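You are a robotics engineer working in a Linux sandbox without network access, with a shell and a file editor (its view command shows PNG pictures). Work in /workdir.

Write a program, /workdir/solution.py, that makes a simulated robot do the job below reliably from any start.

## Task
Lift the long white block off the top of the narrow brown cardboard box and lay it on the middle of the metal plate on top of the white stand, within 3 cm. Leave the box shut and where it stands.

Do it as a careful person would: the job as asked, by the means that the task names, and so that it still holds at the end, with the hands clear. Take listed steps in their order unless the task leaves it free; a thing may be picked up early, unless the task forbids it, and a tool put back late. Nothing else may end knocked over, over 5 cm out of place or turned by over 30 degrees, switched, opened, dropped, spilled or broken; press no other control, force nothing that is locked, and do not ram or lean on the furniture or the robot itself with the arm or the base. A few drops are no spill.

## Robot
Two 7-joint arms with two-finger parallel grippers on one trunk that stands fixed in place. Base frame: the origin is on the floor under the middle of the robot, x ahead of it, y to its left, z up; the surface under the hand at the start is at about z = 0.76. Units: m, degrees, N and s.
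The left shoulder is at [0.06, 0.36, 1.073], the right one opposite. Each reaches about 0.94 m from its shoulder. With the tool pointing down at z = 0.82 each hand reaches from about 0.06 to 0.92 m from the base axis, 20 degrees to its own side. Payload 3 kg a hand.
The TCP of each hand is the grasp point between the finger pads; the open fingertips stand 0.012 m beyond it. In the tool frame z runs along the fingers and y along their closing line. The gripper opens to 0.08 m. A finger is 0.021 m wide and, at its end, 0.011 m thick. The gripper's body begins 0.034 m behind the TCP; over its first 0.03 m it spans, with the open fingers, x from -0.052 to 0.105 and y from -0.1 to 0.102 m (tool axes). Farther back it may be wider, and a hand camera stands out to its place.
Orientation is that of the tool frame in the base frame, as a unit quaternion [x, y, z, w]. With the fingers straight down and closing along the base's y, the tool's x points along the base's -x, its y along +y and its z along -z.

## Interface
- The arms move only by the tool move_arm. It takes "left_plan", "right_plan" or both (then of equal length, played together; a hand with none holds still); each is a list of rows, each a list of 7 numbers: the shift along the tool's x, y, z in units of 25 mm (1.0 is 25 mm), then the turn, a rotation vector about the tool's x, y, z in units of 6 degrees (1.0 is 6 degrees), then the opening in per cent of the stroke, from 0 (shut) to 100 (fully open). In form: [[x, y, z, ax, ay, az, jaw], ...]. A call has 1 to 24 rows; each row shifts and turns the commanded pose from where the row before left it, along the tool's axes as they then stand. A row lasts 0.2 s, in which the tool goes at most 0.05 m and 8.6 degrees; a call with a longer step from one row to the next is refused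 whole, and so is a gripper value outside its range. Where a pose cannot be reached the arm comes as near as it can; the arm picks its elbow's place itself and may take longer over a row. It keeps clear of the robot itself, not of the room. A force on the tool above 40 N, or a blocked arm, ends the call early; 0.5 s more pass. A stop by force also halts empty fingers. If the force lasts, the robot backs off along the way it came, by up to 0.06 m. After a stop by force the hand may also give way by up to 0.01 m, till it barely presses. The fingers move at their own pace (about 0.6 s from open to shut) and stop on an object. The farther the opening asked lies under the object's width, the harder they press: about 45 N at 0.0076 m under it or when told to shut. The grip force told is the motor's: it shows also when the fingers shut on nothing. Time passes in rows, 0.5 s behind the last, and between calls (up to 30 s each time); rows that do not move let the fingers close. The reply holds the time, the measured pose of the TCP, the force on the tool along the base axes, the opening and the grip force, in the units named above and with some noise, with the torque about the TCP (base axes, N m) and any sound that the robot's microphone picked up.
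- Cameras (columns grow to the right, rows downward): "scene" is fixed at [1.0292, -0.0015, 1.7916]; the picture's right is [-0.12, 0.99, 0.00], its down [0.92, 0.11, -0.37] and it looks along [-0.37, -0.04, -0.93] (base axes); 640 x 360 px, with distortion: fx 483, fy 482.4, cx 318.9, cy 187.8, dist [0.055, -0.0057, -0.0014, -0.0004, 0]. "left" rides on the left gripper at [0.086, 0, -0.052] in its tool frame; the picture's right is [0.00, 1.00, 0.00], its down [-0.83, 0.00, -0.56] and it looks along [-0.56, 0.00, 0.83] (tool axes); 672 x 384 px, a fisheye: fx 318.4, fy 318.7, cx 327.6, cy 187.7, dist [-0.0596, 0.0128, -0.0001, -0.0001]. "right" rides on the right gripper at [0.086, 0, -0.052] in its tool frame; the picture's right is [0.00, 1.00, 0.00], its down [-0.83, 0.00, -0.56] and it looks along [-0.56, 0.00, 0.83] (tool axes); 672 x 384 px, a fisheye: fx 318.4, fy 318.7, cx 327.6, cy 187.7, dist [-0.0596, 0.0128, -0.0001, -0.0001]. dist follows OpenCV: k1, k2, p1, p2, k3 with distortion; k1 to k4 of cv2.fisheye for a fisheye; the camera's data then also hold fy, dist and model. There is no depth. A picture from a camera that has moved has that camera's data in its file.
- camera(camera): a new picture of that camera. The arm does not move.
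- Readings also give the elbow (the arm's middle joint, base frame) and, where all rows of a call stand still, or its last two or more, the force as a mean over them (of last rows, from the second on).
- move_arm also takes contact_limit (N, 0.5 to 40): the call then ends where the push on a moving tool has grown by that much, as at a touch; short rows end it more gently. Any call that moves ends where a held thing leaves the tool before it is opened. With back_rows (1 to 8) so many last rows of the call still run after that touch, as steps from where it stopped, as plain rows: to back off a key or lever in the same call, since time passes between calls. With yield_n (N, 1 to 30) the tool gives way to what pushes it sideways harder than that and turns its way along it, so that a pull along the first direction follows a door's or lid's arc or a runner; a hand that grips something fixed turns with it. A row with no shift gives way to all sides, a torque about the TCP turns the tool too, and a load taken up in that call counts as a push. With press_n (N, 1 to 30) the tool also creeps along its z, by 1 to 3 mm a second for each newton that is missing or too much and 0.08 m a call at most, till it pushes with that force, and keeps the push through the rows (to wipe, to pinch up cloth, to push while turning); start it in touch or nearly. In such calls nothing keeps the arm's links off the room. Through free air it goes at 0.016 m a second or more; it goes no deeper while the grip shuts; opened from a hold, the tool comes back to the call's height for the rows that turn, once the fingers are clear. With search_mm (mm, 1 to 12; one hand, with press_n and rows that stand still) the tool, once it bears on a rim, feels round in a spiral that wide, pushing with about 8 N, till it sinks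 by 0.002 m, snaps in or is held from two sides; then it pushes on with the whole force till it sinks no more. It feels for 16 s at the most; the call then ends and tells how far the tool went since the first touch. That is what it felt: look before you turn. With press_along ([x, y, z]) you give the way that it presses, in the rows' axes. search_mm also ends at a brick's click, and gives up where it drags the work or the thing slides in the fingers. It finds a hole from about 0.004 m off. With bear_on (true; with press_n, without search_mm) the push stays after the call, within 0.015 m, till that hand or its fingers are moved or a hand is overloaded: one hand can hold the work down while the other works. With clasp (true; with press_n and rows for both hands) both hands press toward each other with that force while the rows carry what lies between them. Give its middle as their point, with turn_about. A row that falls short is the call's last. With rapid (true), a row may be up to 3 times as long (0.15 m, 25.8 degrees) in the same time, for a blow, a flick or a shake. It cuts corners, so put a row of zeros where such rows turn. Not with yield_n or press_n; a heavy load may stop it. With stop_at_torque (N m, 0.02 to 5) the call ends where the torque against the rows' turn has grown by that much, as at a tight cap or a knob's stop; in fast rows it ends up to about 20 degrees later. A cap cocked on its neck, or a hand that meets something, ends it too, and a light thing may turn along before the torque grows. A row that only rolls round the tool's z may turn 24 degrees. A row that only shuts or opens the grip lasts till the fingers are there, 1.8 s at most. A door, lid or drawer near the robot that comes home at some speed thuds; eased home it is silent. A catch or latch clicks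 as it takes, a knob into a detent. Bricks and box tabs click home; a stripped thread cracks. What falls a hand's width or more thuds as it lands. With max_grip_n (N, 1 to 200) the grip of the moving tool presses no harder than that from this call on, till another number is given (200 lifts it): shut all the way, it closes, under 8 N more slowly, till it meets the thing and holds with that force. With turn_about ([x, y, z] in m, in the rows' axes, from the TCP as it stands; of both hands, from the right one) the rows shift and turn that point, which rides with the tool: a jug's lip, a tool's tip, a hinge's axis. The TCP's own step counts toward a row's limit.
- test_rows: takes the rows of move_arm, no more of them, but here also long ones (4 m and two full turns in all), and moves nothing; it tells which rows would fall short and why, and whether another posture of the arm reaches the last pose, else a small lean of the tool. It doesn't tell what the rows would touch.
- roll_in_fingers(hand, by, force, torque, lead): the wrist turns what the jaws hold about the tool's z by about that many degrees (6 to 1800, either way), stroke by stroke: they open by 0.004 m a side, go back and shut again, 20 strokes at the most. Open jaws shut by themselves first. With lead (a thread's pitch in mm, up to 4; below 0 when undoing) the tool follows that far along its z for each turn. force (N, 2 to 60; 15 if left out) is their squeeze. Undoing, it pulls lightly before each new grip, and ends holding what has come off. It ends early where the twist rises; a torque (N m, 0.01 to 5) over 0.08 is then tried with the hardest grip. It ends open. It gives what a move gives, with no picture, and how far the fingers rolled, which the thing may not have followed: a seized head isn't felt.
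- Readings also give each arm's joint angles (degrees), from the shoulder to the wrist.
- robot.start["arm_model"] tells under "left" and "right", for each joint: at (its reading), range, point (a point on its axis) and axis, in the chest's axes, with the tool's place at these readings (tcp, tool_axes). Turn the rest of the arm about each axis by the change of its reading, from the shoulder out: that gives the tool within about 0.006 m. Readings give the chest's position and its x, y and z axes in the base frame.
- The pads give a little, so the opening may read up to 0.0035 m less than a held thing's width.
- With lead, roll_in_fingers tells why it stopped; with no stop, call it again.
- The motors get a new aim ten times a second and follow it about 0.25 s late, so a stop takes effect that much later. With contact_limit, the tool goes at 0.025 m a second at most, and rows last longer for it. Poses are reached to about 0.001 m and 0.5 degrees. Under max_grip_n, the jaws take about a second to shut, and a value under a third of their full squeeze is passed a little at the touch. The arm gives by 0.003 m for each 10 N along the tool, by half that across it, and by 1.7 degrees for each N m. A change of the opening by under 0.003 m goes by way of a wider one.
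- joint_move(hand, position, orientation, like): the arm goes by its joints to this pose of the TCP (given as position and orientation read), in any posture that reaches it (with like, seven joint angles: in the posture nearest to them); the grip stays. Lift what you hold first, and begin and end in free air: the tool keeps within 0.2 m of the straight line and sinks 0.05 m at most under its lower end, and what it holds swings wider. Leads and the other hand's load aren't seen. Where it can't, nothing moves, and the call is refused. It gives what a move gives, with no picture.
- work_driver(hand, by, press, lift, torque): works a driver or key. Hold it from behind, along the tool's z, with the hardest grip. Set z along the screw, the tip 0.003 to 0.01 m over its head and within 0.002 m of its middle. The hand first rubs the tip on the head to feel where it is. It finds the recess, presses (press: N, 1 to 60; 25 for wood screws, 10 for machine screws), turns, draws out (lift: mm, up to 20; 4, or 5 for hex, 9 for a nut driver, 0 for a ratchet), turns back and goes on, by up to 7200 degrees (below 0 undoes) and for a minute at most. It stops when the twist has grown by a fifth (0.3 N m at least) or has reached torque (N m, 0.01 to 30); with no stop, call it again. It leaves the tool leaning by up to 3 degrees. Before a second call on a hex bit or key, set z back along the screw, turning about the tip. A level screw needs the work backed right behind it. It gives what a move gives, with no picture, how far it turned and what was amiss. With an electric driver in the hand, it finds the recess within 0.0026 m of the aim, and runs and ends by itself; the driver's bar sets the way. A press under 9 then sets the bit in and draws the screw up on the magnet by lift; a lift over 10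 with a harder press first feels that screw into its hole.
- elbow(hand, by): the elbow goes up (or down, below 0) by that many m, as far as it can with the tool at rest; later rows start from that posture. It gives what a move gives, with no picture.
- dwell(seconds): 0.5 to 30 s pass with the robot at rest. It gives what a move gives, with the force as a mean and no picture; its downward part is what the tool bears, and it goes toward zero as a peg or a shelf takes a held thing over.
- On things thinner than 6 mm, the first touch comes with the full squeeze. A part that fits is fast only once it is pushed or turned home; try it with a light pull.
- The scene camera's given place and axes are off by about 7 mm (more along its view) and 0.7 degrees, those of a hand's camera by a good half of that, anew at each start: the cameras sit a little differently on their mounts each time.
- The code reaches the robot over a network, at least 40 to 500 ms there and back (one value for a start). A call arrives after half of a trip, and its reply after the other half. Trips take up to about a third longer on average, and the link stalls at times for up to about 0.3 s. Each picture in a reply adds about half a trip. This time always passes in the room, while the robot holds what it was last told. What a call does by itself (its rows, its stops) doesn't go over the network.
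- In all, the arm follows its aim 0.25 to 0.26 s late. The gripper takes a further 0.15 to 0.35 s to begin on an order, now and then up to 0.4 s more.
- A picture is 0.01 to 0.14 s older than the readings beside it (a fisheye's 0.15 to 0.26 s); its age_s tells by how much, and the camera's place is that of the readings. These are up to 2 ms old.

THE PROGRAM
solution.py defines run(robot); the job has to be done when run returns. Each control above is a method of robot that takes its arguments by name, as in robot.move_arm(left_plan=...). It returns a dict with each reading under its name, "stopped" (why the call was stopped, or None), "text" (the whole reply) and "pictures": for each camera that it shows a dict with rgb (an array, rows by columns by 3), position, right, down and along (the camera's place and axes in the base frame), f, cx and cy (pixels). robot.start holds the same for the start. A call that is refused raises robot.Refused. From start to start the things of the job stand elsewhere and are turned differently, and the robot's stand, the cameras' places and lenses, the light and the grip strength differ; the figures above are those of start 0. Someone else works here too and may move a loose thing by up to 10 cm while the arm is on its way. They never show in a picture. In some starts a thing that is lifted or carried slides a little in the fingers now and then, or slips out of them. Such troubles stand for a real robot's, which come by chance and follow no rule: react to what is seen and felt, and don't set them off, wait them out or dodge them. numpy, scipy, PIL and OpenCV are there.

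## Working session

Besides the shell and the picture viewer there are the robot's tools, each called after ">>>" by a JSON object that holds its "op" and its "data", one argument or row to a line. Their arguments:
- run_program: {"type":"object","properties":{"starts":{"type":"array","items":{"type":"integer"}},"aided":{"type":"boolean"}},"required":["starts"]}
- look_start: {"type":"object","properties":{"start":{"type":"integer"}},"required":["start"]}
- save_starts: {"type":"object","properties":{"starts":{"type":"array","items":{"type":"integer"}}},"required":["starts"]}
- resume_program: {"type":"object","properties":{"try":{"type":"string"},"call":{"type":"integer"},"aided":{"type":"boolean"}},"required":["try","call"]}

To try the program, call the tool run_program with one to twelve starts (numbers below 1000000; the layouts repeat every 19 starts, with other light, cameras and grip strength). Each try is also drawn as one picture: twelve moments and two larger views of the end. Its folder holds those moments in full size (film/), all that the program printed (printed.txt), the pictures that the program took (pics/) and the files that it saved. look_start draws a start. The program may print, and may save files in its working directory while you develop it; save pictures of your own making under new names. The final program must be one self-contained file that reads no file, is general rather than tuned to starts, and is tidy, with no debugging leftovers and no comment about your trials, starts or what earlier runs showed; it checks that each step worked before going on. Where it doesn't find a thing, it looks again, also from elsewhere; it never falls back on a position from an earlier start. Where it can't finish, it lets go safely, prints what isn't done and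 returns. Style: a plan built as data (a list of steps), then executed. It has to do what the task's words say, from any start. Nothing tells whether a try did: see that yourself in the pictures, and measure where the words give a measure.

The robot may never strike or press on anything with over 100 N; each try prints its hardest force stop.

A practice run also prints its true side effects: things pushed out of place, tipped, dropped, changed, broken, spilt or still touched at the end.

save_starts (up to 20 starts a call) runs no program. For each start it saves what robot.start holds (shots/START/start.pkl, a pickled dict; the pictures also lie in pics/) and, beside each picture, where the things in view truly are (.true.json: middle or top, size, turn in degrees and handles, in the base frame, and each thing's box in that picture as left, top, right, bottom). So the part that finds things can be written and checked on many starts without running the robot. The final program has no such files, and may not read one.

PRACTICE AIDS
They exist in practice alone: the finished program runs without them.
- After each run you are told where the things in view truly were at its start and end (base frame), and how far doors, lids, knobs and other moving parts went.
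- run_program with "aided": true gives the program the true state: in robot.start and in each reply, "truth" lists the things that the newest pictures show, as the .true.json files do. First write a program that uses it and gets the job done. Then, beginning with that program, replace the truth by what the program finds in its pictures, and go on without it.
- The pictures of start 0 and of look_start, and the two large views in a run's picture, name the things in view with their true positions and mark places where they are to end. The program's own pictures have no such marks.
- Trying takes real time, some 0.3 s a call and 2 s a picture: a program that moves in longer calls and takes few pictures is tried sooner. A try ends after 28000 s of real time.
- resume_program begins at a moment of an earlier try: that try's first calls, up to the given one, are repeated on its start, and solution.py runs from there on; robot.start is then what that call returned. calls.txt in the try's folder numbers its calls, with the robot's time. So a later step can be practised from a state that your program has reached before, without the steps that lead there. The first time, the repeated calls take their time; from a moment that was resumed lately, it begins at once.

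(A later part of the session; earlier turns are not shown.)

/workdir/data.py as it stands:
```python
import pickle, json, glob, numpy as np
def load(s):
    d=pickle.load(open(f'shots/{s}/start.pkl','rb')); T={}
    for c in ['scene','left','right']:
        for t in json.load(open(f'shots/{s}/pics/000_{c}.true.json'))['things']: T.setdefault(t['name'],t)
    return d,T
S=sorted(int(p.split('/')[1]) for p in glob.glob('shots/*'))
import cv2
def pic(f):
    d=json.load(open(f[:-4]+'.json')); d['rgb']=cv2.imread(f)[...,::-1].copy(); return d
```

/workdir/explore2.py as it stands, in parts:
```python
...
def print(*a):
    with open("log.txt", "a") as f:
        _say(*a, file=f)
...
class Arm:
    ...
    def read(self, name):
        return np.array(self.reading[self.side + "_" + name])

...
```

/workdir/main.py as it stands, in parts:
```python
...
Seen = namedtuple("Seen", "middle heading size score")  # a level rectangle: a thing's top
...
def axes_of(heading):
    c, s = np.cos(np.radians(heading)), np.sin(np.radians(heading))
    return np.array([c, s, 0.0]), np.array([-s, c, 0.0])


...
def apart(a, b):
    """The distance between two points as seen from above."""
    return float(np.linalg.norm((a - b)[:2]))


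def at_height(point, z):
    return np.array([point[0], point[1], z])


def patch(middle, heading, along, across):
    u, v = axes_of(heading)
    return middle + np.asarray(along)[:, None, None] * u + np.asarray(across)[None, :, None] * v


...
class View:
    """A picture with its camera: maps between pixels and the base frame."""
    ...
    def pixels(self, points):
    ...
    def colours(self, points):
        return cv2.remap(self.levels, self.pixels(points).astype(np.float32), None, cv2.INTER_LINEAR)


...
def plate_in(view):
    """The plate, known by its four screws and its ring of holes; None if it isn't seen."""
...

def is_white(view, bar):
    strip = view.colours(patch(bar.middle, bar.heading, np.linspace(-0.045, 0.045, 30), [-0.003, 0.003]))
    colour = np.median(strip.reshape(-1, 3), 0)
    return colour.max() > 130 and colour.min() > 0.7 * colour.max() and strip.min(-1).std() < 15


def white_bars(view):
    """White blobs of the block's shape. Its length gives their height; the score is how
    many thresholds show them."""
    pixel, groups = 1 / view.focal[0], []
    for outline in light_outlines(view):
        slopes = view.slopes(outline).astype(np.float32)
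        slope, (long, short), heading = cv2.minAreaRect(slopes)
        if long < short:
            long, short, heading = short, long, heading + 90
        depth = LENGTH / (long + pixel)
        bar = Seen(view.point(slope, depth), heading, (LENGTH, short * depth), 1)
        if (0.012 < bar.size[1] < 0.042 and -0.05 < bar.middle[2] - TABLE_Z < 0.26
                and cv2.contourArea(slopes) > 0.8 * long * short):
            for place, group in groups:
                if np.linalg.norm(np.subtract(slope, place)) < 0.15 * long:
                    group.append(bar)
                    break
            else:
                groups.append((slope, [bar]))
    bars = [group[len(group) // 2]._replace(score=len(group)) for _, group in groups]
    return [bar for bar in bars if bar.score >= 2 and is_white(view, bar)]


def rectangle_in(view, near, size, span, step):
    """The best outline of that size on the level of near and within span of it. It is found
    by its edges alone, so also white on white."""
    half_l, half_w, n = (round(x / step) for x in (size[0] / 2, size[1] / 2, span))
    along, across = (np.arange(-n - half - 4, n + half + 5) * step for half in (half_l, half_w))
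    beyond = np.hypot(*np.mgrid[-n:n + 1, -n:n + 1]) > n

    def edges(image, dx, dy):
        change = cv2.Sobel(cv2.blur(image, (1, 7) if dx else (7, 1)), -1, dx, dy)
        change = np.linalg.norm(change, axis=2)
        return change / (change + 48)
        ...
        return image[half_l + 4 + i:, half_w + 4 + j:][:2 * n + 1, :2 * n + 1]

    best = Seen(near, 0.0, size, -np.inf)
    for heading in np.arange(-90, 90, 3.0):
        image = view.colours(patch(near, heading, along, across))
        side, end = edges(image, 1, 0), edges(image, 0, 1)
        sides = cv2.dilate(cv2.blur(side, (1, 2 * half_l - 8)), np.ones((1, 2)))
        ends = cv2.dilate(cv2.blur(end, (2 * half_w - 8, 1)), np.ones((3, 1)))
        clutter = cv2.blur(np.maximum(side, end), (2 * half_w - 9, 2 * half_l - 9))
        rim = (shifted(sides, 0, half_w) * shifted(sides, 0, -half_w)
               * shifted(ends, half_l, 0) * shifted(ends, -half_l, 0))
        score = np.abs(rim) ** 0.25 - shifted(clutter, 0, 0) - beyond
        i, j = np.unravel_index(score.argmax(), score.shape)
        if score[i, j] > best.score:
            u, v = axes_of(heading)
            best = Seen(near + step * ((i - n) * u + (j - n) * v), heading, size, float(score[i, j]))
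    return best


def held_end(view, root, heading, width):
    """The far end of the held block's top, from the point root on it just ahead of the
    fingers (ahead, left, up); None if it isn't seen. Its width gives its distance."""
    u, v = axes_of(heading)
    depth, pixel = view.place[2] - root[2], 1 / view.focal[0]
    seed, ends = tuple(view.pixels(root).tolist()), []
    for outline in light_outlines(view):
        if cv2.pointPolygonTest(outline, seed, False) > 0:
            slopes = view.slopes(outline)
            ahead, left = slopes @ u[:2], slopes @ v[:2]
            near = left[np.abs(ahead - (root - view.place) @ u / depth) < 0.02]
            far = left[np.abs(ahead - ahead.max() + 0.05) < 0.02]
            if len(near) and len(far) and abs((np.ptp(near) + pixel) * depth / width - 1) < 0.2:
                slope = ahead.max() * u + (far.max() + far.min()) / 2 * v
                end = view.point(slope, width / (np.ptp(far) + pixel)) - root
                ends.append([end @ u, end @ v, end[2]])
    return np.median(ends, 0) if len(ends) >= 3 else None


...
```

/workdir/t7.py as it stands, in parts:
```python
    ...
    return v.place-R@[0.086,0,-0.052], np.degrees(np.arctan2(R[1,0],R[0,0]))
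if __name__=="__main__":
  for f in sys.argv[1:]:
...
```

View /workdir/m.png

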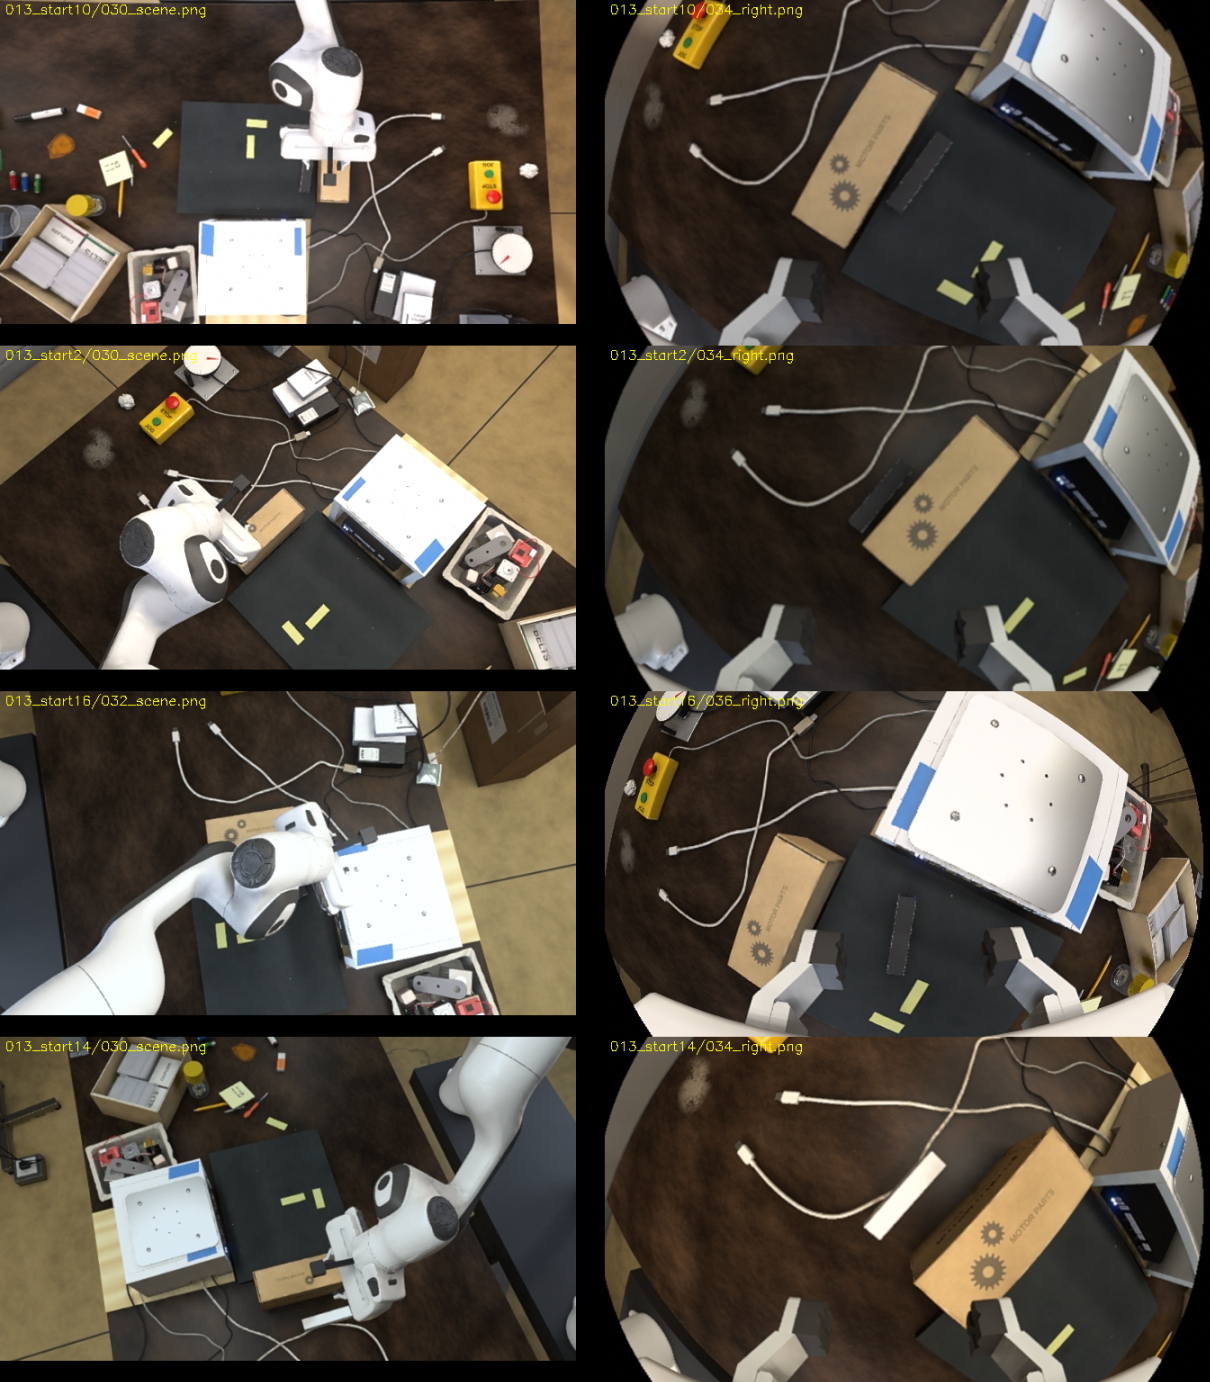

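```bash
cd /workdir && python3 - <<'EOF'
import cv2, numpy as np
out=[]
for f,(x,y) in [('runs/013_start10/pics/034_right.png',(350,190)),('runs/013_start2/pics/034_right.png',(310,170)),('runs/013_start16/pics/036_right.png',(330,270))]:
    im=cv2.imread(f)[y-65:y+65,x-65:x+65]
    print(im[65,::6].tolist())
    out.append(cv2.resize((255*(im/255.)**0.6).astype(np.uint8),None,fx=3.2,fy=3.2,interpolation=cv2.INTER_CUBIC))
cv2.imwrite('m.png',np.hstack(out))
EOF
grep -A12 INJECT runs/013_start16/log.txt | cut -c1-160;  grep -A14 INJECT runs/013_start13/log.txt | cut -c1-160
```

```text
[[111, 148, 174], [112, 148, 176], [113, 150, 178], [112, 149, 177], [113, 150, 177], [126, 156, 178], [9, 11, 15], [21, 20, 19], [21, 20, 19], [48, 48, 50], [49, 47, 48], [51, 48, 51], [53, 51, 53], [86, 82, 82], [39, 37, 35], [42, 40, 38], [40, 39, 37], [41, 39, 37], [41, 39, 38], [41, 40, 37], [38, 37, 34], [39, 37, 35]]
[[151, 160, 164], [47, 53, 57], [18, 24, 31], [20, 26, 33], [21, 29, 37], [23, 28, 35], [20, 25, 30], [19, 24, 27], [45, 45, 46], [42, 43, 44], [40, 41, 42], [36, 36, 38], [28, 31, 33], [18, 20, 22], [80, 105, 119], [100, 141, 164], [102, 144, 167], [73, 91, 101], [75, 95, 104], [75, 92, 102], [102, 144, 167], [104, 148, 172]]
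[[44, 45, 44], [51, 49, 47], [50, 49, 46], [50, 49, 46], [50, 48, 46], [48, 48, 46], [50, 47, 45], [47, 45, 43], [39, 38, 36], [67, 65, 66], [57, 56, 58], [57, 56, 58], [56, 54, 56], [33, 33, 31], [38, 37, 36], [41, 41, 39], [44, 44, 41], [44, 42, 40], [43, 42, 41], [44, 44, 42], [45, 43, 41], [45, 45, 41]]
INJECT C0.5 [ 0.8089 -0.0047  0.9737]
   mv 37.5 r [0.8076, -0.004, 0.976] 0.0231 6.5  [([0.804, -0.005, 0.967], 0.975)]
   mv 39.0 r [0.8084, -0.0049, 0.9756] 0.0482 0.1  [([0.689, -0.056, 0.785], 0.793)]
   mv 43.1 r [0.8085, -0.005, 0.9754] 0.0003 8.6  [([0.689, -0.056, 0.785], 0.793)]
find the block
   dwell {'seconds': 0.5} [([0.689, -0.056, 0.785], 0.793)]
   mv 46.2 r [0.8084, -0.005, 0.9754] 0.0539 0.0  [([0.689, -0.056, 0.785], 0.793)]
   camera {'camera': 'scene'} [([0.689, -0.056, 0.785], 0.793)]
   mv 48.2 r [0.8091, -0.0043, 1.0048] 0.0539 0.1  [([0.689, -0.056, 0.785], 0.793)]
   mv 49.7 r [0.7591, -0.0257, 1.0837] 0.0539 0.1  [([0.689, -0.056, 0.785], 0.793)]
   camera {'camera': 'right'} [([0.689, -0.056, 0.785], 0.793)]
   camera {'camera': 'scene'} [([0.689, -0.056, 0.785], 0.793)]
   mv 55.0 r [0.8552, -0.2347, 1.06] 0.0539 0.1  [([0.689, -0.056, 0.785], 0.793)]
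INJECT C0.75 [0.8325 0.014  0.9748]
   mv 31.8 r [0.8318, 0.0148, 0.9754] 0.0228 7.6  [([0.833, 0.015, 0.966], 0.975)]
   mv 33.0 r [0.8323, 0.0146, 0.9759] 0.0475 0.1  [([0.833, 0.015, 0.936], 0.944)]
   mv 37.1 r [0.8322, 0.0146, 0.9759] 0.0 11.0  [([0.833, 0.015, 0.936], 0.944)]
find the block
   dwell {'seconds': 0.5} [([0.833, 0.015, 0.936], 0.944)]
   mv 39.8 r [0.8323, 0.0146, 0.9759] 0.0544 0.1  [([0.833, 0.015, 0.936], 0.944)]
   camera {'camera': 'scene'} [([0.833, 0.015, 0.936], 0.944)]
   mv 41.6 r [0.8326, 0.0144, 1.0056] 0.0544 0.1  [([0.833, 0.015, 0.936], 0.944)]
   mv 42.8 r [0.7877, -0.0073, 1.0834] 0.0544 0.0  [([0.833, 0.015, 0.936], 0.944)]
   camera {'camera': 'right'} [([0.833, 0.015, 0.936], 0.944)]
   camera {'camera': 'scene'} [([0.833, 0.015, 0.936], 0.944)]
   mv 46.3 r [0.8538, -0.1852, 1.0598] 0.0544 0.1  [([0.833, 0.015, 0.936], 0.944)]
   camera {'camera': 'right'} [([0.833, 0.015, 0.936], 0.944)]
  -> Seen(middle=array([0.8325, 0.0115, 0.9471]), heading=15.0, size=(0.117, 0.024), score=0.8560869097709656) 
```

View /workdir/m.png

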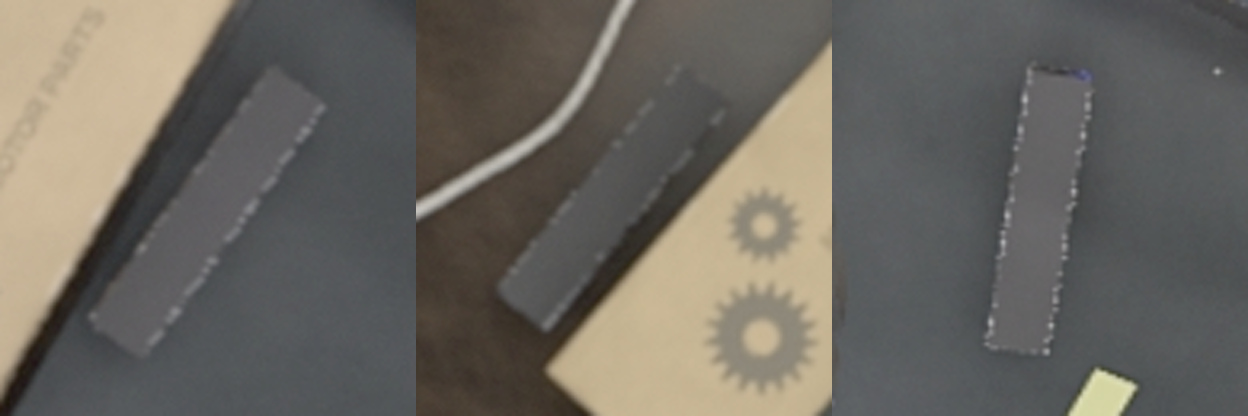

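```bash
cd /workdir && python3 - <<'EOF'
import glob,re,numpy as np
for f in sorted(glob.glob('runs/01[0-2]_start*/log.txt')):
    t=open(f).read(); pre=t[:t.index('grip the block')]
    P=np.array([eval(x) for x in re.findall(r'\[\((\[[^\]]*\]), ',pre)])
    post=t[t.index('grip the block'):]
    Q=np.array([eval(x) for x in re.findall(r'\[\((\[[^\]]*\]), ',post)])
    tc=[np.array(x.split(),float) for x in re.findall(r'mv \S+ . \[([^\]]*)\]',post)]
    i=post.index('carry the'); m=re.search(r'mv \S+ . \[([^\]]*)\].*\[\((\[[^\]]*\]), ',post[i:]); 
    rel=np.array(eval(m.group(2)))-np.array(m.group(1).split(),float)
    print(f[9:-8], 'moved',np.abs(P-P[0]).max().round(3),'gripshift',(Q[0]-P[-1])[:2].round(3),'rel@carry',rel.round(3), 'SLIP' if 'left the tool' in t else '')
EOF
```

```text
Traceback (most recent call last):
  File "<stdin>", line 7, in <module>
ValueError: could not convert string to float: '0.6718,'
```

```bash
cd /workdir && cat > stat.py <<'EOF'
import glob,re,sys,numpy as np
for f in sorted(glob.glob(sys.argv[1]+'/log.txt')):
    t=open(f).read(); pre=t[:t.index('grip the block')]
    P=np.array([eval(x) for x in re.findall(r'\[\((\[[^\]]*\]), ',pre)])
    post=t[t.index('grip the block'):]
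    Q=np.array([eval(x) for x in re.findall(r'\[\((\[[^\]]*\]), ',post)])
    i=post.index('carry the'); m=re.search(r'mv \S+ . (\[[^\]]*\]).*\[\((\[[^\]]*\]), ',post[i:]); 
    rel=np.array(eval(m.group(2)))-eval(m.group(1))
    print(f[9:-8], np.abs(P-P[0]).max().round(3),((Q[0]-P[-1])[:2]*1000).round().astype(int),(rel*1000).round().astype(int), 'SLIP' if 'left the tool' in t else '')
EOF
mv stat.py stats_.py; python3 stats_.py 'runs/01[0-2]_start*'
```

```text
start10 0.0 [0 0] [ 0  0 -9] SLIP
start11 0.0 [0 6] [ 7  0 -9] 
start3 0.0 [0 3] [ 16   4 -10] 
start4 0.0 [ 0 -1] [ 3  1 -9] 
start15 0.0 [0 1] [15  3 -9] 
start16 0.0 [ 0 -7] [-5 -1 -9] 
start17 0.0 [0 2] [ 1  0 -9] 
start18 0.0 [0 0] [  3   1 -10] 
start19 0.0 [0 0] [ 0  0 -9] 
start20 0.0 [0 0] [-2 -1 -9] 
start21 0.0 [0 2] [ 0  0 -9] 
start22 0.0 [0 1] [ 16   4 -10] SLIP
start23 0.0 [0 2] [-2 -1 -9] 
start24 0.0 [ 0 -3] [-4 -1 -9] 
start25 0.0 [0 0] [-3  0 -9] 
start26 0.001 [ 0 -1] [-1  0 -9] 
start27 0.0 [0 5] [  0   1 -10] 
start28 0.0 [0 4] [-1  0 -8] 
start29 0.0 [ 0 -3] [ 3  0 -9] 
start30 0.0 [ 0 -2] [15  7 -9] 
start31 0.0 [ 0 -6] [ -4  -1 -10] 
start32 0.0 [0 0] [ -1   0 -10] 
start33 0.0 [0 0] [14  4 -9] 
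start34 0.0 [0 1] [15  3 -9] 
start35 0.0 [0 2] [ 2  0 -9] SLIP
start36 0.0 [ 0 -1] [ 0  0 -9] 
start37 0.0 [0 1] [ -3  -1 -10] 
start38 0.0 [ 0 -1] [ 1  0 -9] 
```

```bash
cd /workdir && cp main.py base_v1.py && cat > t9.py <<'EOF'
import main as X, time
from data import *
T={10:(0.669,-0.064),2:(0.614,0.119),16:(0.689,-0.056),4:(0.626,-0.095),14:(0.664,0.149),3:(0.787,-0.002)}
for s,b in T.items():
    fs=[f for f in sorted(glob.glob(f'runs/013_start{s}/pics/*right.png'))]
    o=[]
    for f in fs[2:3]+fs[5:]:
        v=X.View(pic(f)); t=time.time()
        r=X.rectangle_in(v,X.at_height(v.place,0.785),(X.LENGTH,X.WIDTH),0.22,0.002)
        d=X.apart(r.middle,np.array([*b,0]))
        o.append('%s:%s%.2f(%d)'%(f[-13:-10],'+' if d<0.02 else '-',r.score,X.apart(v.place,np.array([*b,0]))*100))
    print(s,*o)
print(time.time()-t)
EOF
python3 t9.py
```

```text
10 011:-0.69(4) 034:-0.56(2) 038:-0.45(33) 042:-0.71(15) 046:+0.54(7) 050:+0.60(16) 054:-0.45(28) 058:-0.63(16) 062:-0.67(21)
2 011:-0.43(5) 034:-0.48(2) 038:-0.44(47) 042:-0.61(24) 046:-0.55(12) 050:-0.53(34) 054:-0.45(9) 058:-0.67(23) 062:-0.53(39)
16 011:-0.57(14) 036:+0.64(12) 040:-0.49(27) 044:+0.67(14) 048:+0.67(9) 052:+0.63(18) 056:-0.44(27) 060:-0.66(13) 064:+0.62(20)
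4 011:-0.45(7) 034:+0.86(1) 038:+0.87(7)
14 011:-0.49(6) 034:+0.84(1) 038:+0.87(7)
3 011:-0.47(10) 034:-0.65(2) 037:-0.74(0) 041:+0.56(9)
1.1888422966003418
```

```bash
cd /workdir && cat > t10.py <<'EOF'
import main as X
from data import *
def draw(v,r,c=(0,0,255),im=None):
    im=v.rgb[...,::-1].copy() if im is None else im
    p=v.pixels(X.patch(r.middle,r.heading,[-r.size[0]/2,r.size[0]/2],[-r.size[1]/2,r.size[1]/2])).reshape(-1,2)[[0,1,3,2]]
    cv2.polylines(im,[p.round().astype(np.int32)],True,c,1); return im
if __name__=='__main__':
  ims=[]
  for s,n in [(10,11),(10,34),(10,42),(2,34),(2,54),(3,34),(3,37),(3,41),(16,60)]:
    v=X.View(pic(f'runs/013_start{s}/pics/{n:03d}_right.png'))
    ims.append(draw(v,X.rectangle_in(v,X.at_height(v.place,0.785),(X.LENGTH,X.WIDTH),0.22,0.002)))
  cv2.imwrite('m.png',cv2.resize(np.vstack([np.hstack(ims[i:i+3]) for i in (0,3,6)]),None,fx=.75,fy=.75,interpolation=cv2.INTER_AREA))
EOF
python3 t10.py
```

```text
(no output)
```

View /workdir/m.png

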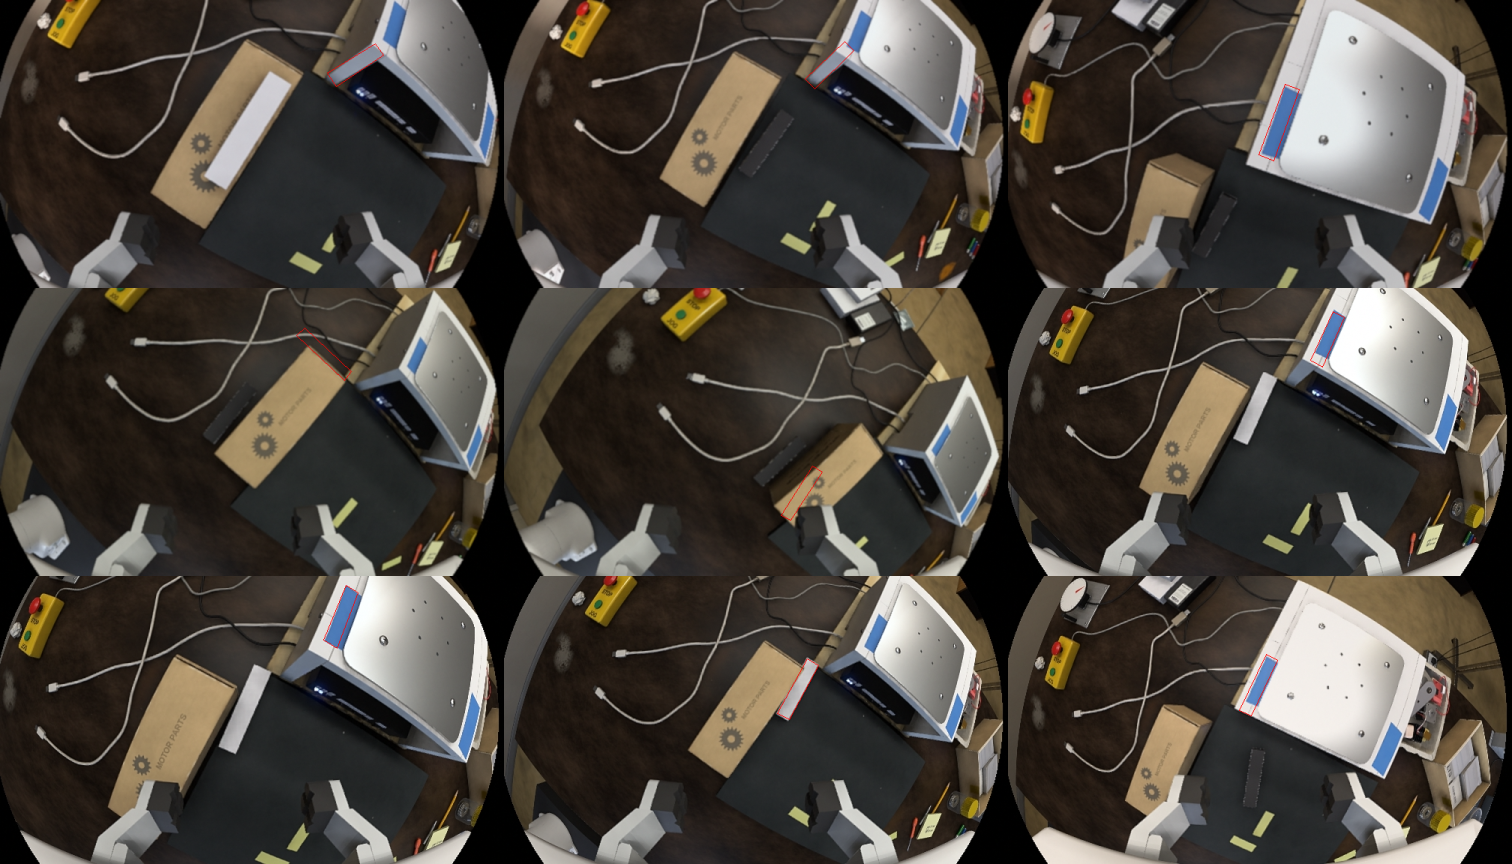

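```bash
cd /workdir && python3 - <<'EOF'
s=open('main.py').read()
a=s.index('def is_white('); b=s.index('def white_bars(')
s=s[:a]+'''def colourless(colours):
    return colours.min(-1) > 0.7 * colours.max(-1)


def dark_grey(colours):
    return colourless(colours) & (colours.max(-1) < 110)


def is_white(view, bar):
    strip = view.colours(patch(bar.middle, bar.heading, np.linspace(-0.045, 0.045, 30), [-0.003, 0.003]))
    colour = np.median(strip.reshape(-1, 3), 0)
    return colour.max() > 130 and colourless(colour) and strip.min(-1).std() < 15


'''+s[b:]
s=s.replace('''def rectangle_in(view, near, size, span, step):
    """The best outline of that size on the level of near and within span of it. It is found
    by its edges alone, so also white on white."""''','''def rectangle_in(view, near, size, span, step, fill=None):
    """The best outline of that size on the level of near and within span of it. It is found
    by its edges, so also white on white; fill tells which colours may lie inside."""''')
s=s.replace('''        clutter = cv2.blur(np.maximum(side, end), (2 * half_w - 9, 2 * half_l - 9))
''','''        wrong = np.maximum(np.maximum(side, end), ~fill(image) if fill else 0)
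        clutter = cv2.blur(wrong, (2 * half_w - 9, 2 * half_l - 9))
''')
open('main.py','w').write(s)
EOF
cat > t9.py <<'EOF'
import main as X, time, re
from data import *
T={10:(0.669,-0.064),2:(0.614,0.119),16:(0.689,-0.056),4:(0.626,-0.095),14:(0.664,0.149),3:(0.787,-0.002)}
for s,b in T.items():
    ze=float(re.search(r'zerr (\S+)',open(f'runs/013_start{s}/log.txt').read()).group(1))
    fs=[f for f in sorted(glob.glob(f'runs/013_start{s}/pics/*right.png'))]
    o=[]
    for f in fs[2:3]+fs[5:]:
        v=X.View(pic(f)); t=time.time()
        r=X.rectangle_in(v,X.at_height(v.place,0.785+ze),(X.LENGTH,X.WIDTH),0.22,0.002,X.dark_grey)
        d=X.apart(r.middle,np.array([*b,0]))
        o.append('%s:%s%.2f(%d)'%(f[-13:-10],'+' if d<0.02 else '-',r.score,X.apart(v.place,np.array([*b,0]))*100))
    print(s,*o)
print(time.time()-t)
EOF
python3 t9.py
```

```text
10 011:-0.53(4) 034:+0.61(2) 038:-0.35(33) 042:+0.55(15) 046:+0.59(7) 050:+0.63(16) 054:-0.44(28) 058:+0.50(16) 062:+0.59(21)
2 011:-0.33(5) 034:+0.48(2) 038:-0.35(47) 042:-0.42(24) 046:-0.49(12) 050:-0.31(34) 054:-0.42(9) 058:-0.40(23) 062:-0.31(39)
16 011:-0.41(14) 036:+0.65(12) 040:-0.32(27) 044:+0.66(14) 048:+0.65(9) 052:+0.63(18) 056:-0.43(27) 060:+0.64(13) 064:+0.61(20)
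4 011:-0.32(7) 034:-0.40(1) 038:-0.53(7)
14 011:-0.32(6) 034:-0.37(1) 038:-0.50(7)
3 011:-0.45(10) 034:-0.49(2) 037:-0.45(0) 041:-0.43(9)
1.6107635498046875
```

```bash
cd /workdir && cat > t11.py <<'EOF'
import main as X, re
from data import *
from t10 import draw
ims=[]
for s,n in [(10,11),(10,54),(2,46),(2,42),(4,38),(14,38),(3,34),(3,37),(16,56)]:
    ze=float(re.search(r'zerr (\S+)',open(f'runs/013_start{s}/log.txt').read()).group(1))
    v=X.View(pic(f'runs/013_start{s}/pics/{n:03d}_right.png'))
    ims.append(draw(v,X.rectangle_in(v,X.at_height(v.place,0.785+ze),(X.LENGTH,X.WIDTH),0.22,0.002,X.dark_grey)))
cv2.imwrite('m.png',cv2.resize(np.vstack([np.hstack(ims[i:i+3]) for i in (0,3,6)]),None,fx=.75,fy=.75,interpolation=cv2.INTER_AREA))
EOF
python3 t11.py
```

```text
(no output)
```

View /workdir/m.png

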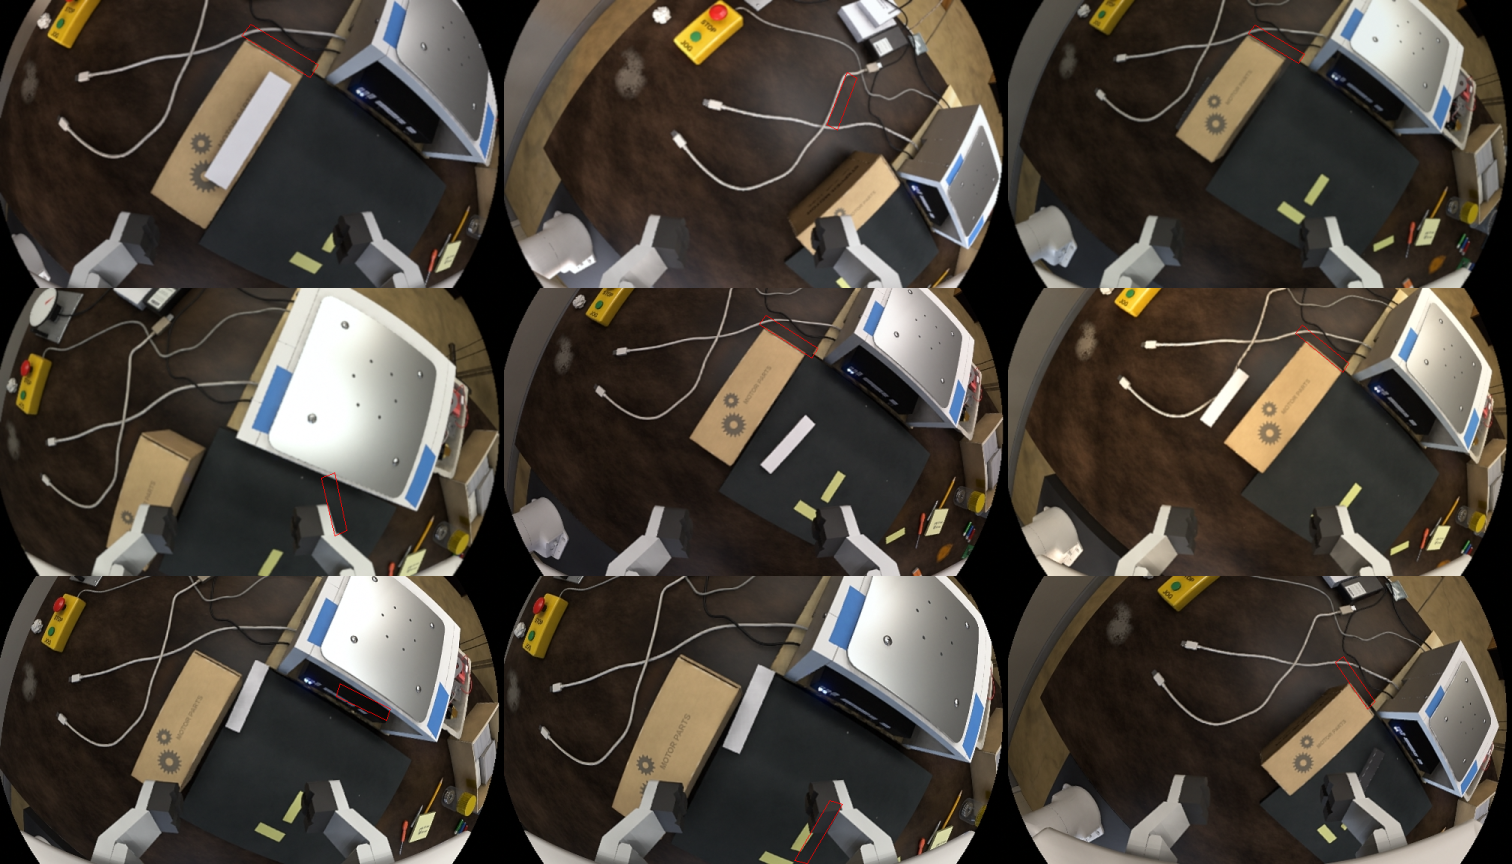

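```bash
cd /workdir && cat > exp.py <<'EOF'
import main as X, numpy as np, cv2
from main import *
def rect2(view, near, size, span, step, K=24, mode='log', pw=0.25):
    half_l, half_w, n = (round(x / step) for x in (size[0] / 2, size[1] / 2, span))
    along, across = (np.arange(-n - half - 4, n + half + 5) * step for half in (half_l, half_w))
    beyond = np.hypot(*np.mgrid[-n:n + 1, -n:n + 1]) > n
    def edges(image, dx, dy):
        g = image.mean(2)
        if mode=='log': g = 50*np.log(g+10)
        change = cv2.Sobel(cv2.blur(g, (1, 7) if dx else (7, 1)), -1, dx, dy)
        return change / (np.abs(change) + K)
    def shifted(image, i, j):
        return image[half_l + 4 + i:, half_w + 4 + j:][:2 * n + 1, :2 * n + 1]
    best = Seen(near, 0.0, size, -np.inf)
    for heading in np.arange(-90, 90, 3.0):
        image = view.colours(patch(near, heading, along, across))
        side, end = edges(image, 1, 0), edges(image, 0, 1)
        rim = 1
        for sign in (1,-1):
            sides = cv2.dilate(cv2.blur(np.maximum(-sign*side,0), (1, 2 * half_l - 8)), np.ones((1, 2)))
            ends = cv2.dilate(cv2.blur(np.maximum(-sign*end,0), (2 * half_w - 8, 1)), np.ones((3, 1)))
            rim = rim*shifted(sides,0,sign*half_w)**2*shifted(ends,sign*half_l,0)**(2 if pw==0.25 else 1)
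        wrong = np.maximum(np.maximum(abs(side), abs(end)), ~dark_grey(image))
        clutter = cv2.blur(wrong, (2 * half_w - 9, 2 * half_l - 9))
        score = np.abs(rim) ** (1/8 if pw==0.25 else 1/6) - shifted(clutter, 0, 0) - beyond
        i, j = np.unravel_index(score.argmax(), score.shape)
        if score[i, j] > best.score:
            u, v = axes_of(heading)
            best = Seen(near + step * ((i - n) * u + (j - n) * v), heading, size, float(score[i, j]))
    return best
if __name__=='__main__':
    import re; from data import *
    from multiprocessing import Pool
    cv2.setNumThreads(1)
    T={10:(0.669,-0.064),2:(0.614,0.119),16:(0.689,-0.056),4:(0.626,-0.095),14:(0.664,0.149),3:(0.787,-0.002)}
    jobs=[]
    for s,b in T.items():
        ze=float(re.search(r'zerr (\S+)',open(f'runs/013_start{s}/log.txt').read()).group(1))
        fs=[f for f in sorted(glob.glob(f'runs/013_start{s}/pics/*right.png'))]
        jobs+=[(s,f,ze,b) for f in fs[2:3]+fs[5:]]
    def one(a):
        (s,f,ze,b),kw=a; v=X.View(pic(f))
        r=rect2(v,X.at_height(v.place,0.785+ze),(X.LENGTH,X.WIDTH),0.2,0.002,**kw)
        return s,X.apart(r.middle,np.array([*b,0]))<0.02,round(r.score,2)
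    for kw in [dict(K=24,mode='lin'),dict(K=24),dict(K=12),dict(K=24,pw=1)]:
        with Pool(4) as p: R=p.map(one,[(j,kw) for j in jobs])
        print(kw,'true',[(s,x) for s,ok,x in R if ok],'false',sorted([x for s,ok,x in R if not ok])[::-1][:8])
EOF
nproc; python3 exp.py
```

```text
2
{'K': 24, 'mode': 'lin'} true [(10, 0.63), (10, 0.57), (10, 0.61), (10, 0.54), (10, 0.52), (2, 0.37), (16, 0.66), (16, 0.68), (16, 0.65), (16, 0.65), (16, 0.66), (16, 0.38)] false [0.26, 0.26, 0.24, 0.23, 0.22, 0.22, 0.22, 0.22]
{'K': 24} true [(10, 0.64), (10, 0.59), (10, 0.61), (10, 0.53), (10, 0.53), (2, 0.4), (16, 0.66), (16, 0.69), (16, 0.65), (16, 0.63), (16, 0.67), (16, 0.41)] false [0.28, 0.28, 0.24, 0.24, 0.22, 0.22, 0.22, 0.21]
{'K': 12} true [(10, 0.68), (10, 0.62), (10, 0.65), (10, 0.57), (10, 0.57), (2, 0.4), (16, 0.7), (16, 0.73), (16, 0.69), (16, 0.69), (16, 0.71), (16, 0.45)] false [0.36, 0.33, 0.28, 0.26, 0.26, 0.26, 0.25, 0.25]
{'K': 24, 'pw': 1} true [(10, 0.65), (10, 0.61), (10, 0.62), (10, 0.5), (10, 0.54), (2, 0.28), (2, 0.43), (16, 0.66), (16, 0.69), (16, 0.63), (16, 0.61), (16, 0.68), (16, 0.38)] false [0.24, 0.24, 0.2, 0.2, 0.18, 0.17, 0.17, 0.17]
```

```bash
cd /workdir && python3 - <<'EOF'
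s=open('main.py').read()
a=s.index('def rectangle_in('); b=s.index('def held_end(')
s=s[:a]+'''def rectangle_in(view, near, size, span, step, fill=None, lighter=False):
    """The best outline of that size on the level of near and within span of it. It is found
    by its edges, so also white on white. fill tells which colours may lie inside; with
    lighter, only edges that fall off outward count."""
    half_l, half_w, n = (round(x / step) for x in (size[0] / 2, size[1] / 2, span))
    along, across = (np.arange(-n - half - 4, n + half + 5) * step for half in (half_l, half_w))
    beyond = np.hypot(*np.mgrid[-n:n + 1, -n:n + 1]) > n

    def edges(image, dx, dy, sign):
        change = cv2.Sobel(cv2.blur(image, (1, 7) if dx else (7, 1)), -1, dx, dy)
        change = cv2.transform(change, np.full((1, 3), -0.6 * sign)) if lighter else np.linalg.norm(change, axis=2)
        return np.maximum(change, 0) / (np.abs(change) + 48)

    def shifted(image, i, j):
        return image[half_l + 4 + i:, half_w + 4 + j:][:2 * n + 1, :2 * n + 1]

    best = Seen(near, 0.0, size, -np.inf)
    for heading in np.arange(-90, 90, 3.0):
        image = view.colours(patch(near, heading, along, across))
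        rim, clutter = 1.0, ~fill(image) if fill else 0
        for sign in (1, -1):
            side, end = edges(image, 1, 0, sign), edges(image, 0, 1, sign)
            sides = cv2.dilate(cv2.blur(side, (1, 2 * half_l - 8)), np.ones((1, 2)))
            ends = cv2.dilate(cv2.blur(end, (2 * half_w - 8, 1)), np.ones((3, 1)))
            rim = rim * shifted(sides, 0, sign * half_w) * shifted(ends, sign * half_l, 0)
            clutter = np.maximum(clutter, np.maximum(side, end))
        clutter = cv2.blur(clutter, (2 * half_w - 9, 2 * half_l - 9))
        score = np.abs(rim) ** 0.25 - shifted(clutter, 0, 0) - beyond
        i, j = np.unravel_index(score.argmax(), score.shape)
        if score[i, j] > best.score:
            u, v = axes_of(heading)
            best = Seen(near + step * ((i - n) * u + (j - n) * v), heading, size, float(score[i, j]))
    return best


'''+s[b:]
s=s.replace('''def colourless(colours):
    return colours.min(-1) > 0.7 * colours.max(-1)


def dark_grey(colours):
    return colourless(colours) & (colours.max(-1) < 110)
''','''def colourless(colours):
    channels = np.moveaxis(colours, -1, 0).copy()
    return channels.min(0) > 0.7 * channels.max(0)


def dark_grey(colours):
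    return colourless(colours) & (colours[..., 1] < 110)
''')
open('main.py','w').write(s)
EOF
cat > t12.py <<'EOF'
import main as X, re, time
from data import *
from multiprocessing import Pool
cv2.setNumThreads(1)
def one(d):
    t=open(d+'/log.txt').read()
    fs=sorted(f for f in glob.glob(d+'/pics/*.png') if 'scene' not in f and '000_' not in f)
    pl=X.plate_in(X.View(pic(fs[0]))); o=[]
    sel=[fs[0],fs[-1]] if '013' not in d else [f for f in fs if X.apart(X.View(pic(f)).place,pl.middle)<0.2]
    for f in sel:
        v=X.View(pic(f))
        o.append(' '.join('%.2f@%d'%(r.score,X.apart(r.middle,pl.middle)*100) for r in [X.rectangle_in(v,pl.middle+h*X.UP,(X.LENGTH,w),0.125,0.001,X.colourless) for w,h in ((.024,.016),(.016,.024))]))
    return d[5:]+' '+' | '.join(o)
t=time.time()
with Pool(2) as p:
    for r in p.imap(one,sorted(glob.glob('runs/011_start*'))+['runs/013_start%d'%s for s in (2,10,13,16)]): print(r)
print(time.time()-t)
EOF
python3 t12.py
```

```text
011_start15 0.24@12 0.37@10 | 0.86@0 0.76@8
011_start16 0.63@10 0.83@11 | 0.86@0 0.79@8
011_start17 0.61@10 0.80@11 | 0.86@0 0.76@8
011_start18 0.63@10 0.81@11 | 0.89@0 0.80@8
011_start19 0.63@10 0.82@10 | 0.86@0 0.77@8
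011_start20 0.59@10 0.79@10 | 0.83@0 0.73@8
011_start21 0.68@10 0.84@11 | 0.87@0 0.80@9
011_start22 0.46@10 0.82@10 | 0.85@0 0.80@8
011_start23 0.61@10 0.81@10 | 0.85@0 0.76@8
011_start24 0.64@10 0.82@11 | 0.85@0 0.75@8
011_start25 0.53@10 0.80@10 | 0.85@0 0.79@8
011_start26 0.53@10 0.80@10 | 0.87@0 0.78@8
013_start2 0.62@10 0.81@11 | 0.61@11 0.73@8 | 0.60@9 0.72@9 | 0.40@9 0.67@11 | 0.37@10 0.69@9
013_start10 0.62@10 0.79@11 | 0.63@11 0.73@8 | 0.62@9 0.71@9 | 0.43@10 0.54@10
013_start13 0.58@10 0.78@11 | 0.47@8 0.53@11 | 0.86@8 0.74@8 | 0.67@9 0.79@9 | 0.60@10 0.57@8 | 0.86@0 0.78@8
013_start16 0.64@10 0.81@11 | 0.57@9 0.70@10 | 0.57@11 0.77@8 | 0.67@9 0.80@9 | 0.42@9 0.59@12 | 0.62@9 0.67@9
87.65960884094238
```

```bash
cd /workdir && cat > t13.py <<'EOF'
import main as X
from data import *
from t10 import draw
ims=[]
for d in ['runs/011_start21','runs/011_start18']:
    fs=sorted(f for f in glob.glob(d+'/pics/*.png') if 'scene' not in f and '000_' not in f)
    pl=X.plate_in(X.View(pic(fs[0])))
    for f in (fs[0],fs[-1]):
        v=X.View(pic(f)); im=None
        for (w,h),c in zip(((.024,.016),(.016,.024)),((0,0,255),(0,160,0))):
            im=draw(v,X.rectangle_in(v,pl.middle+h*X.UP,(X.LENGTH,w),0.125,0.001,X.colourless),c,im)
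        ims.append(im)
cv2.imwrite('m.png',np.vstack([np.hstack(ims[i:i+2]) for i in (0,2)]))
EOF
python3 t13.py
```

```text
(no output)
```

View /workdir/m.png

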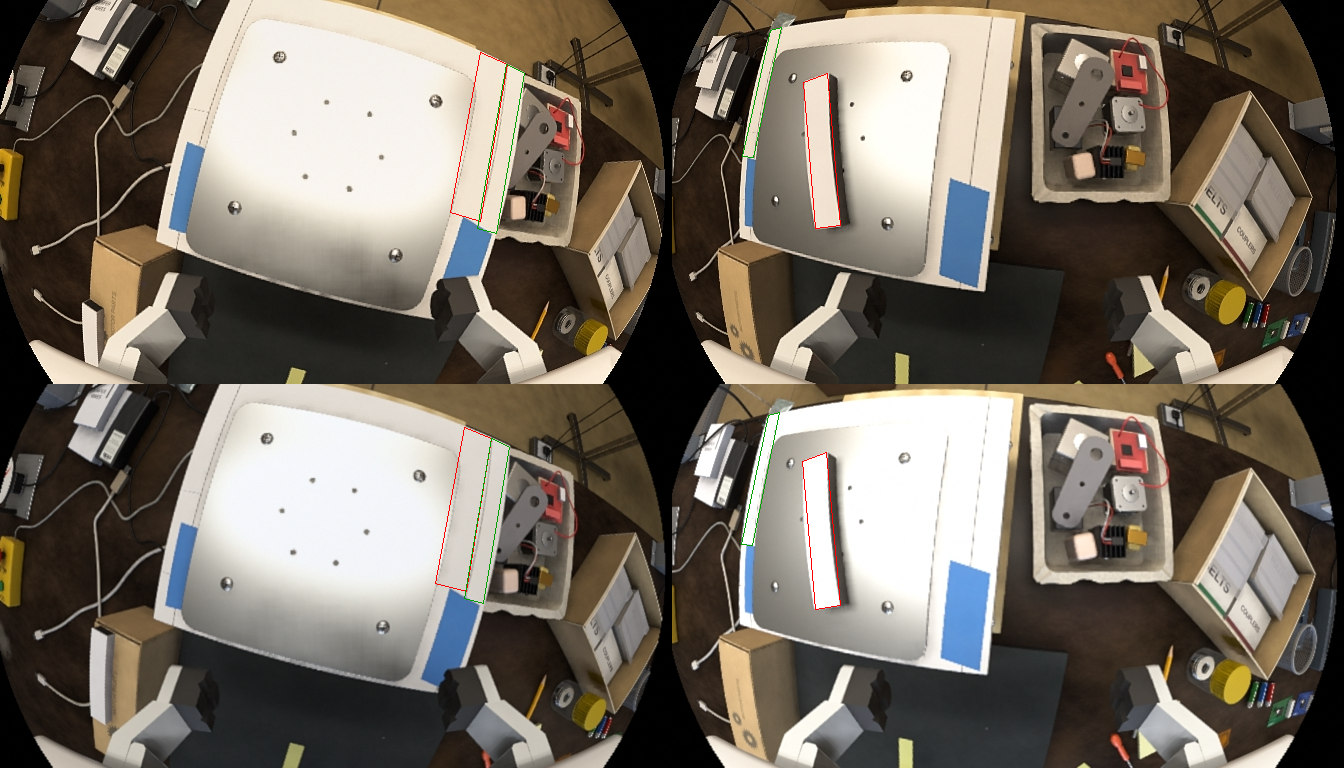

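```bash
cd /workdir && sed -i 's/pl.middle+h\*X.UP,(X.LENGTH,w),0.125/pl.middle+h*X.UP-[0.04,0,0],(X.LENGTH,w),0.09/' t12.py && python3 t12.py; sed -n '/^class Job/,/^# Each step/p' main.py | head -5
```

```text
011_start15 0.22@5 0.27@8 | 0.85@0 0.47@0
011_start16 0.23@1 0.27@4 | 0.86@0 0.51@0
011_start17 0.26@2 0.26@4 | 0.86@0 0.53@0
011_start18 0.29@2 0.27@4 | 0.89@0 0.52@0
011_start19 0.28@2 0.27@4 | 0.86@0 0.51@0
011_start20 0.27@2 0.25@4 | 0.83@0 0.52@0
011_start21 0.27@2 0.28@4 | 0.87@0 0.51@0
011_start22 0.29@2 0.29@4 | 0.84@0 0.51@0
011_start23 0.27@2 0.27@12 | 0.85@0 0.49@0
011_start24 0.25@2 0.28@4 | 0.85@0 0.50@0
011_start25 0.29@2 0.28@4 | 0.85@0 0.49@0
011_start26 0.26@2 0.26@4 | 0.87@0 0.51@0
013_start2 0.25@2 0.30@11 | 0.26@12 0.28@12 | 0.27@6 0.29@7 | 0.30@6 0.31@12 | 0.26@6 0.28@4
013_start10 0.27@2 0.27@4 | 0.24@6 0.28@4 | 0.25@6 0.28@11 | 0.25@8 0.28@4
013_start13 0.23@6 0.31@4 | 0.49@8 0.36@10 | 0.85@8 0.55@7 | 0.54@8 0.32@7 | 0.36@5 0.33@5 | 0.86@0 0.52@0
013_start16 0.23@2 0.28@11 | 0.28@6 0.29@11 | 0.25@6 0.32@7 | 0.27@6 0.32@12 | 0.27@6 0.30@11 | 0.27@8 0.27@8
82.1649100780487
class Job:
    """The steps, and what has been learnt of the room so far."""

    def __init__(self, robot):
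        self.robot = robot
```

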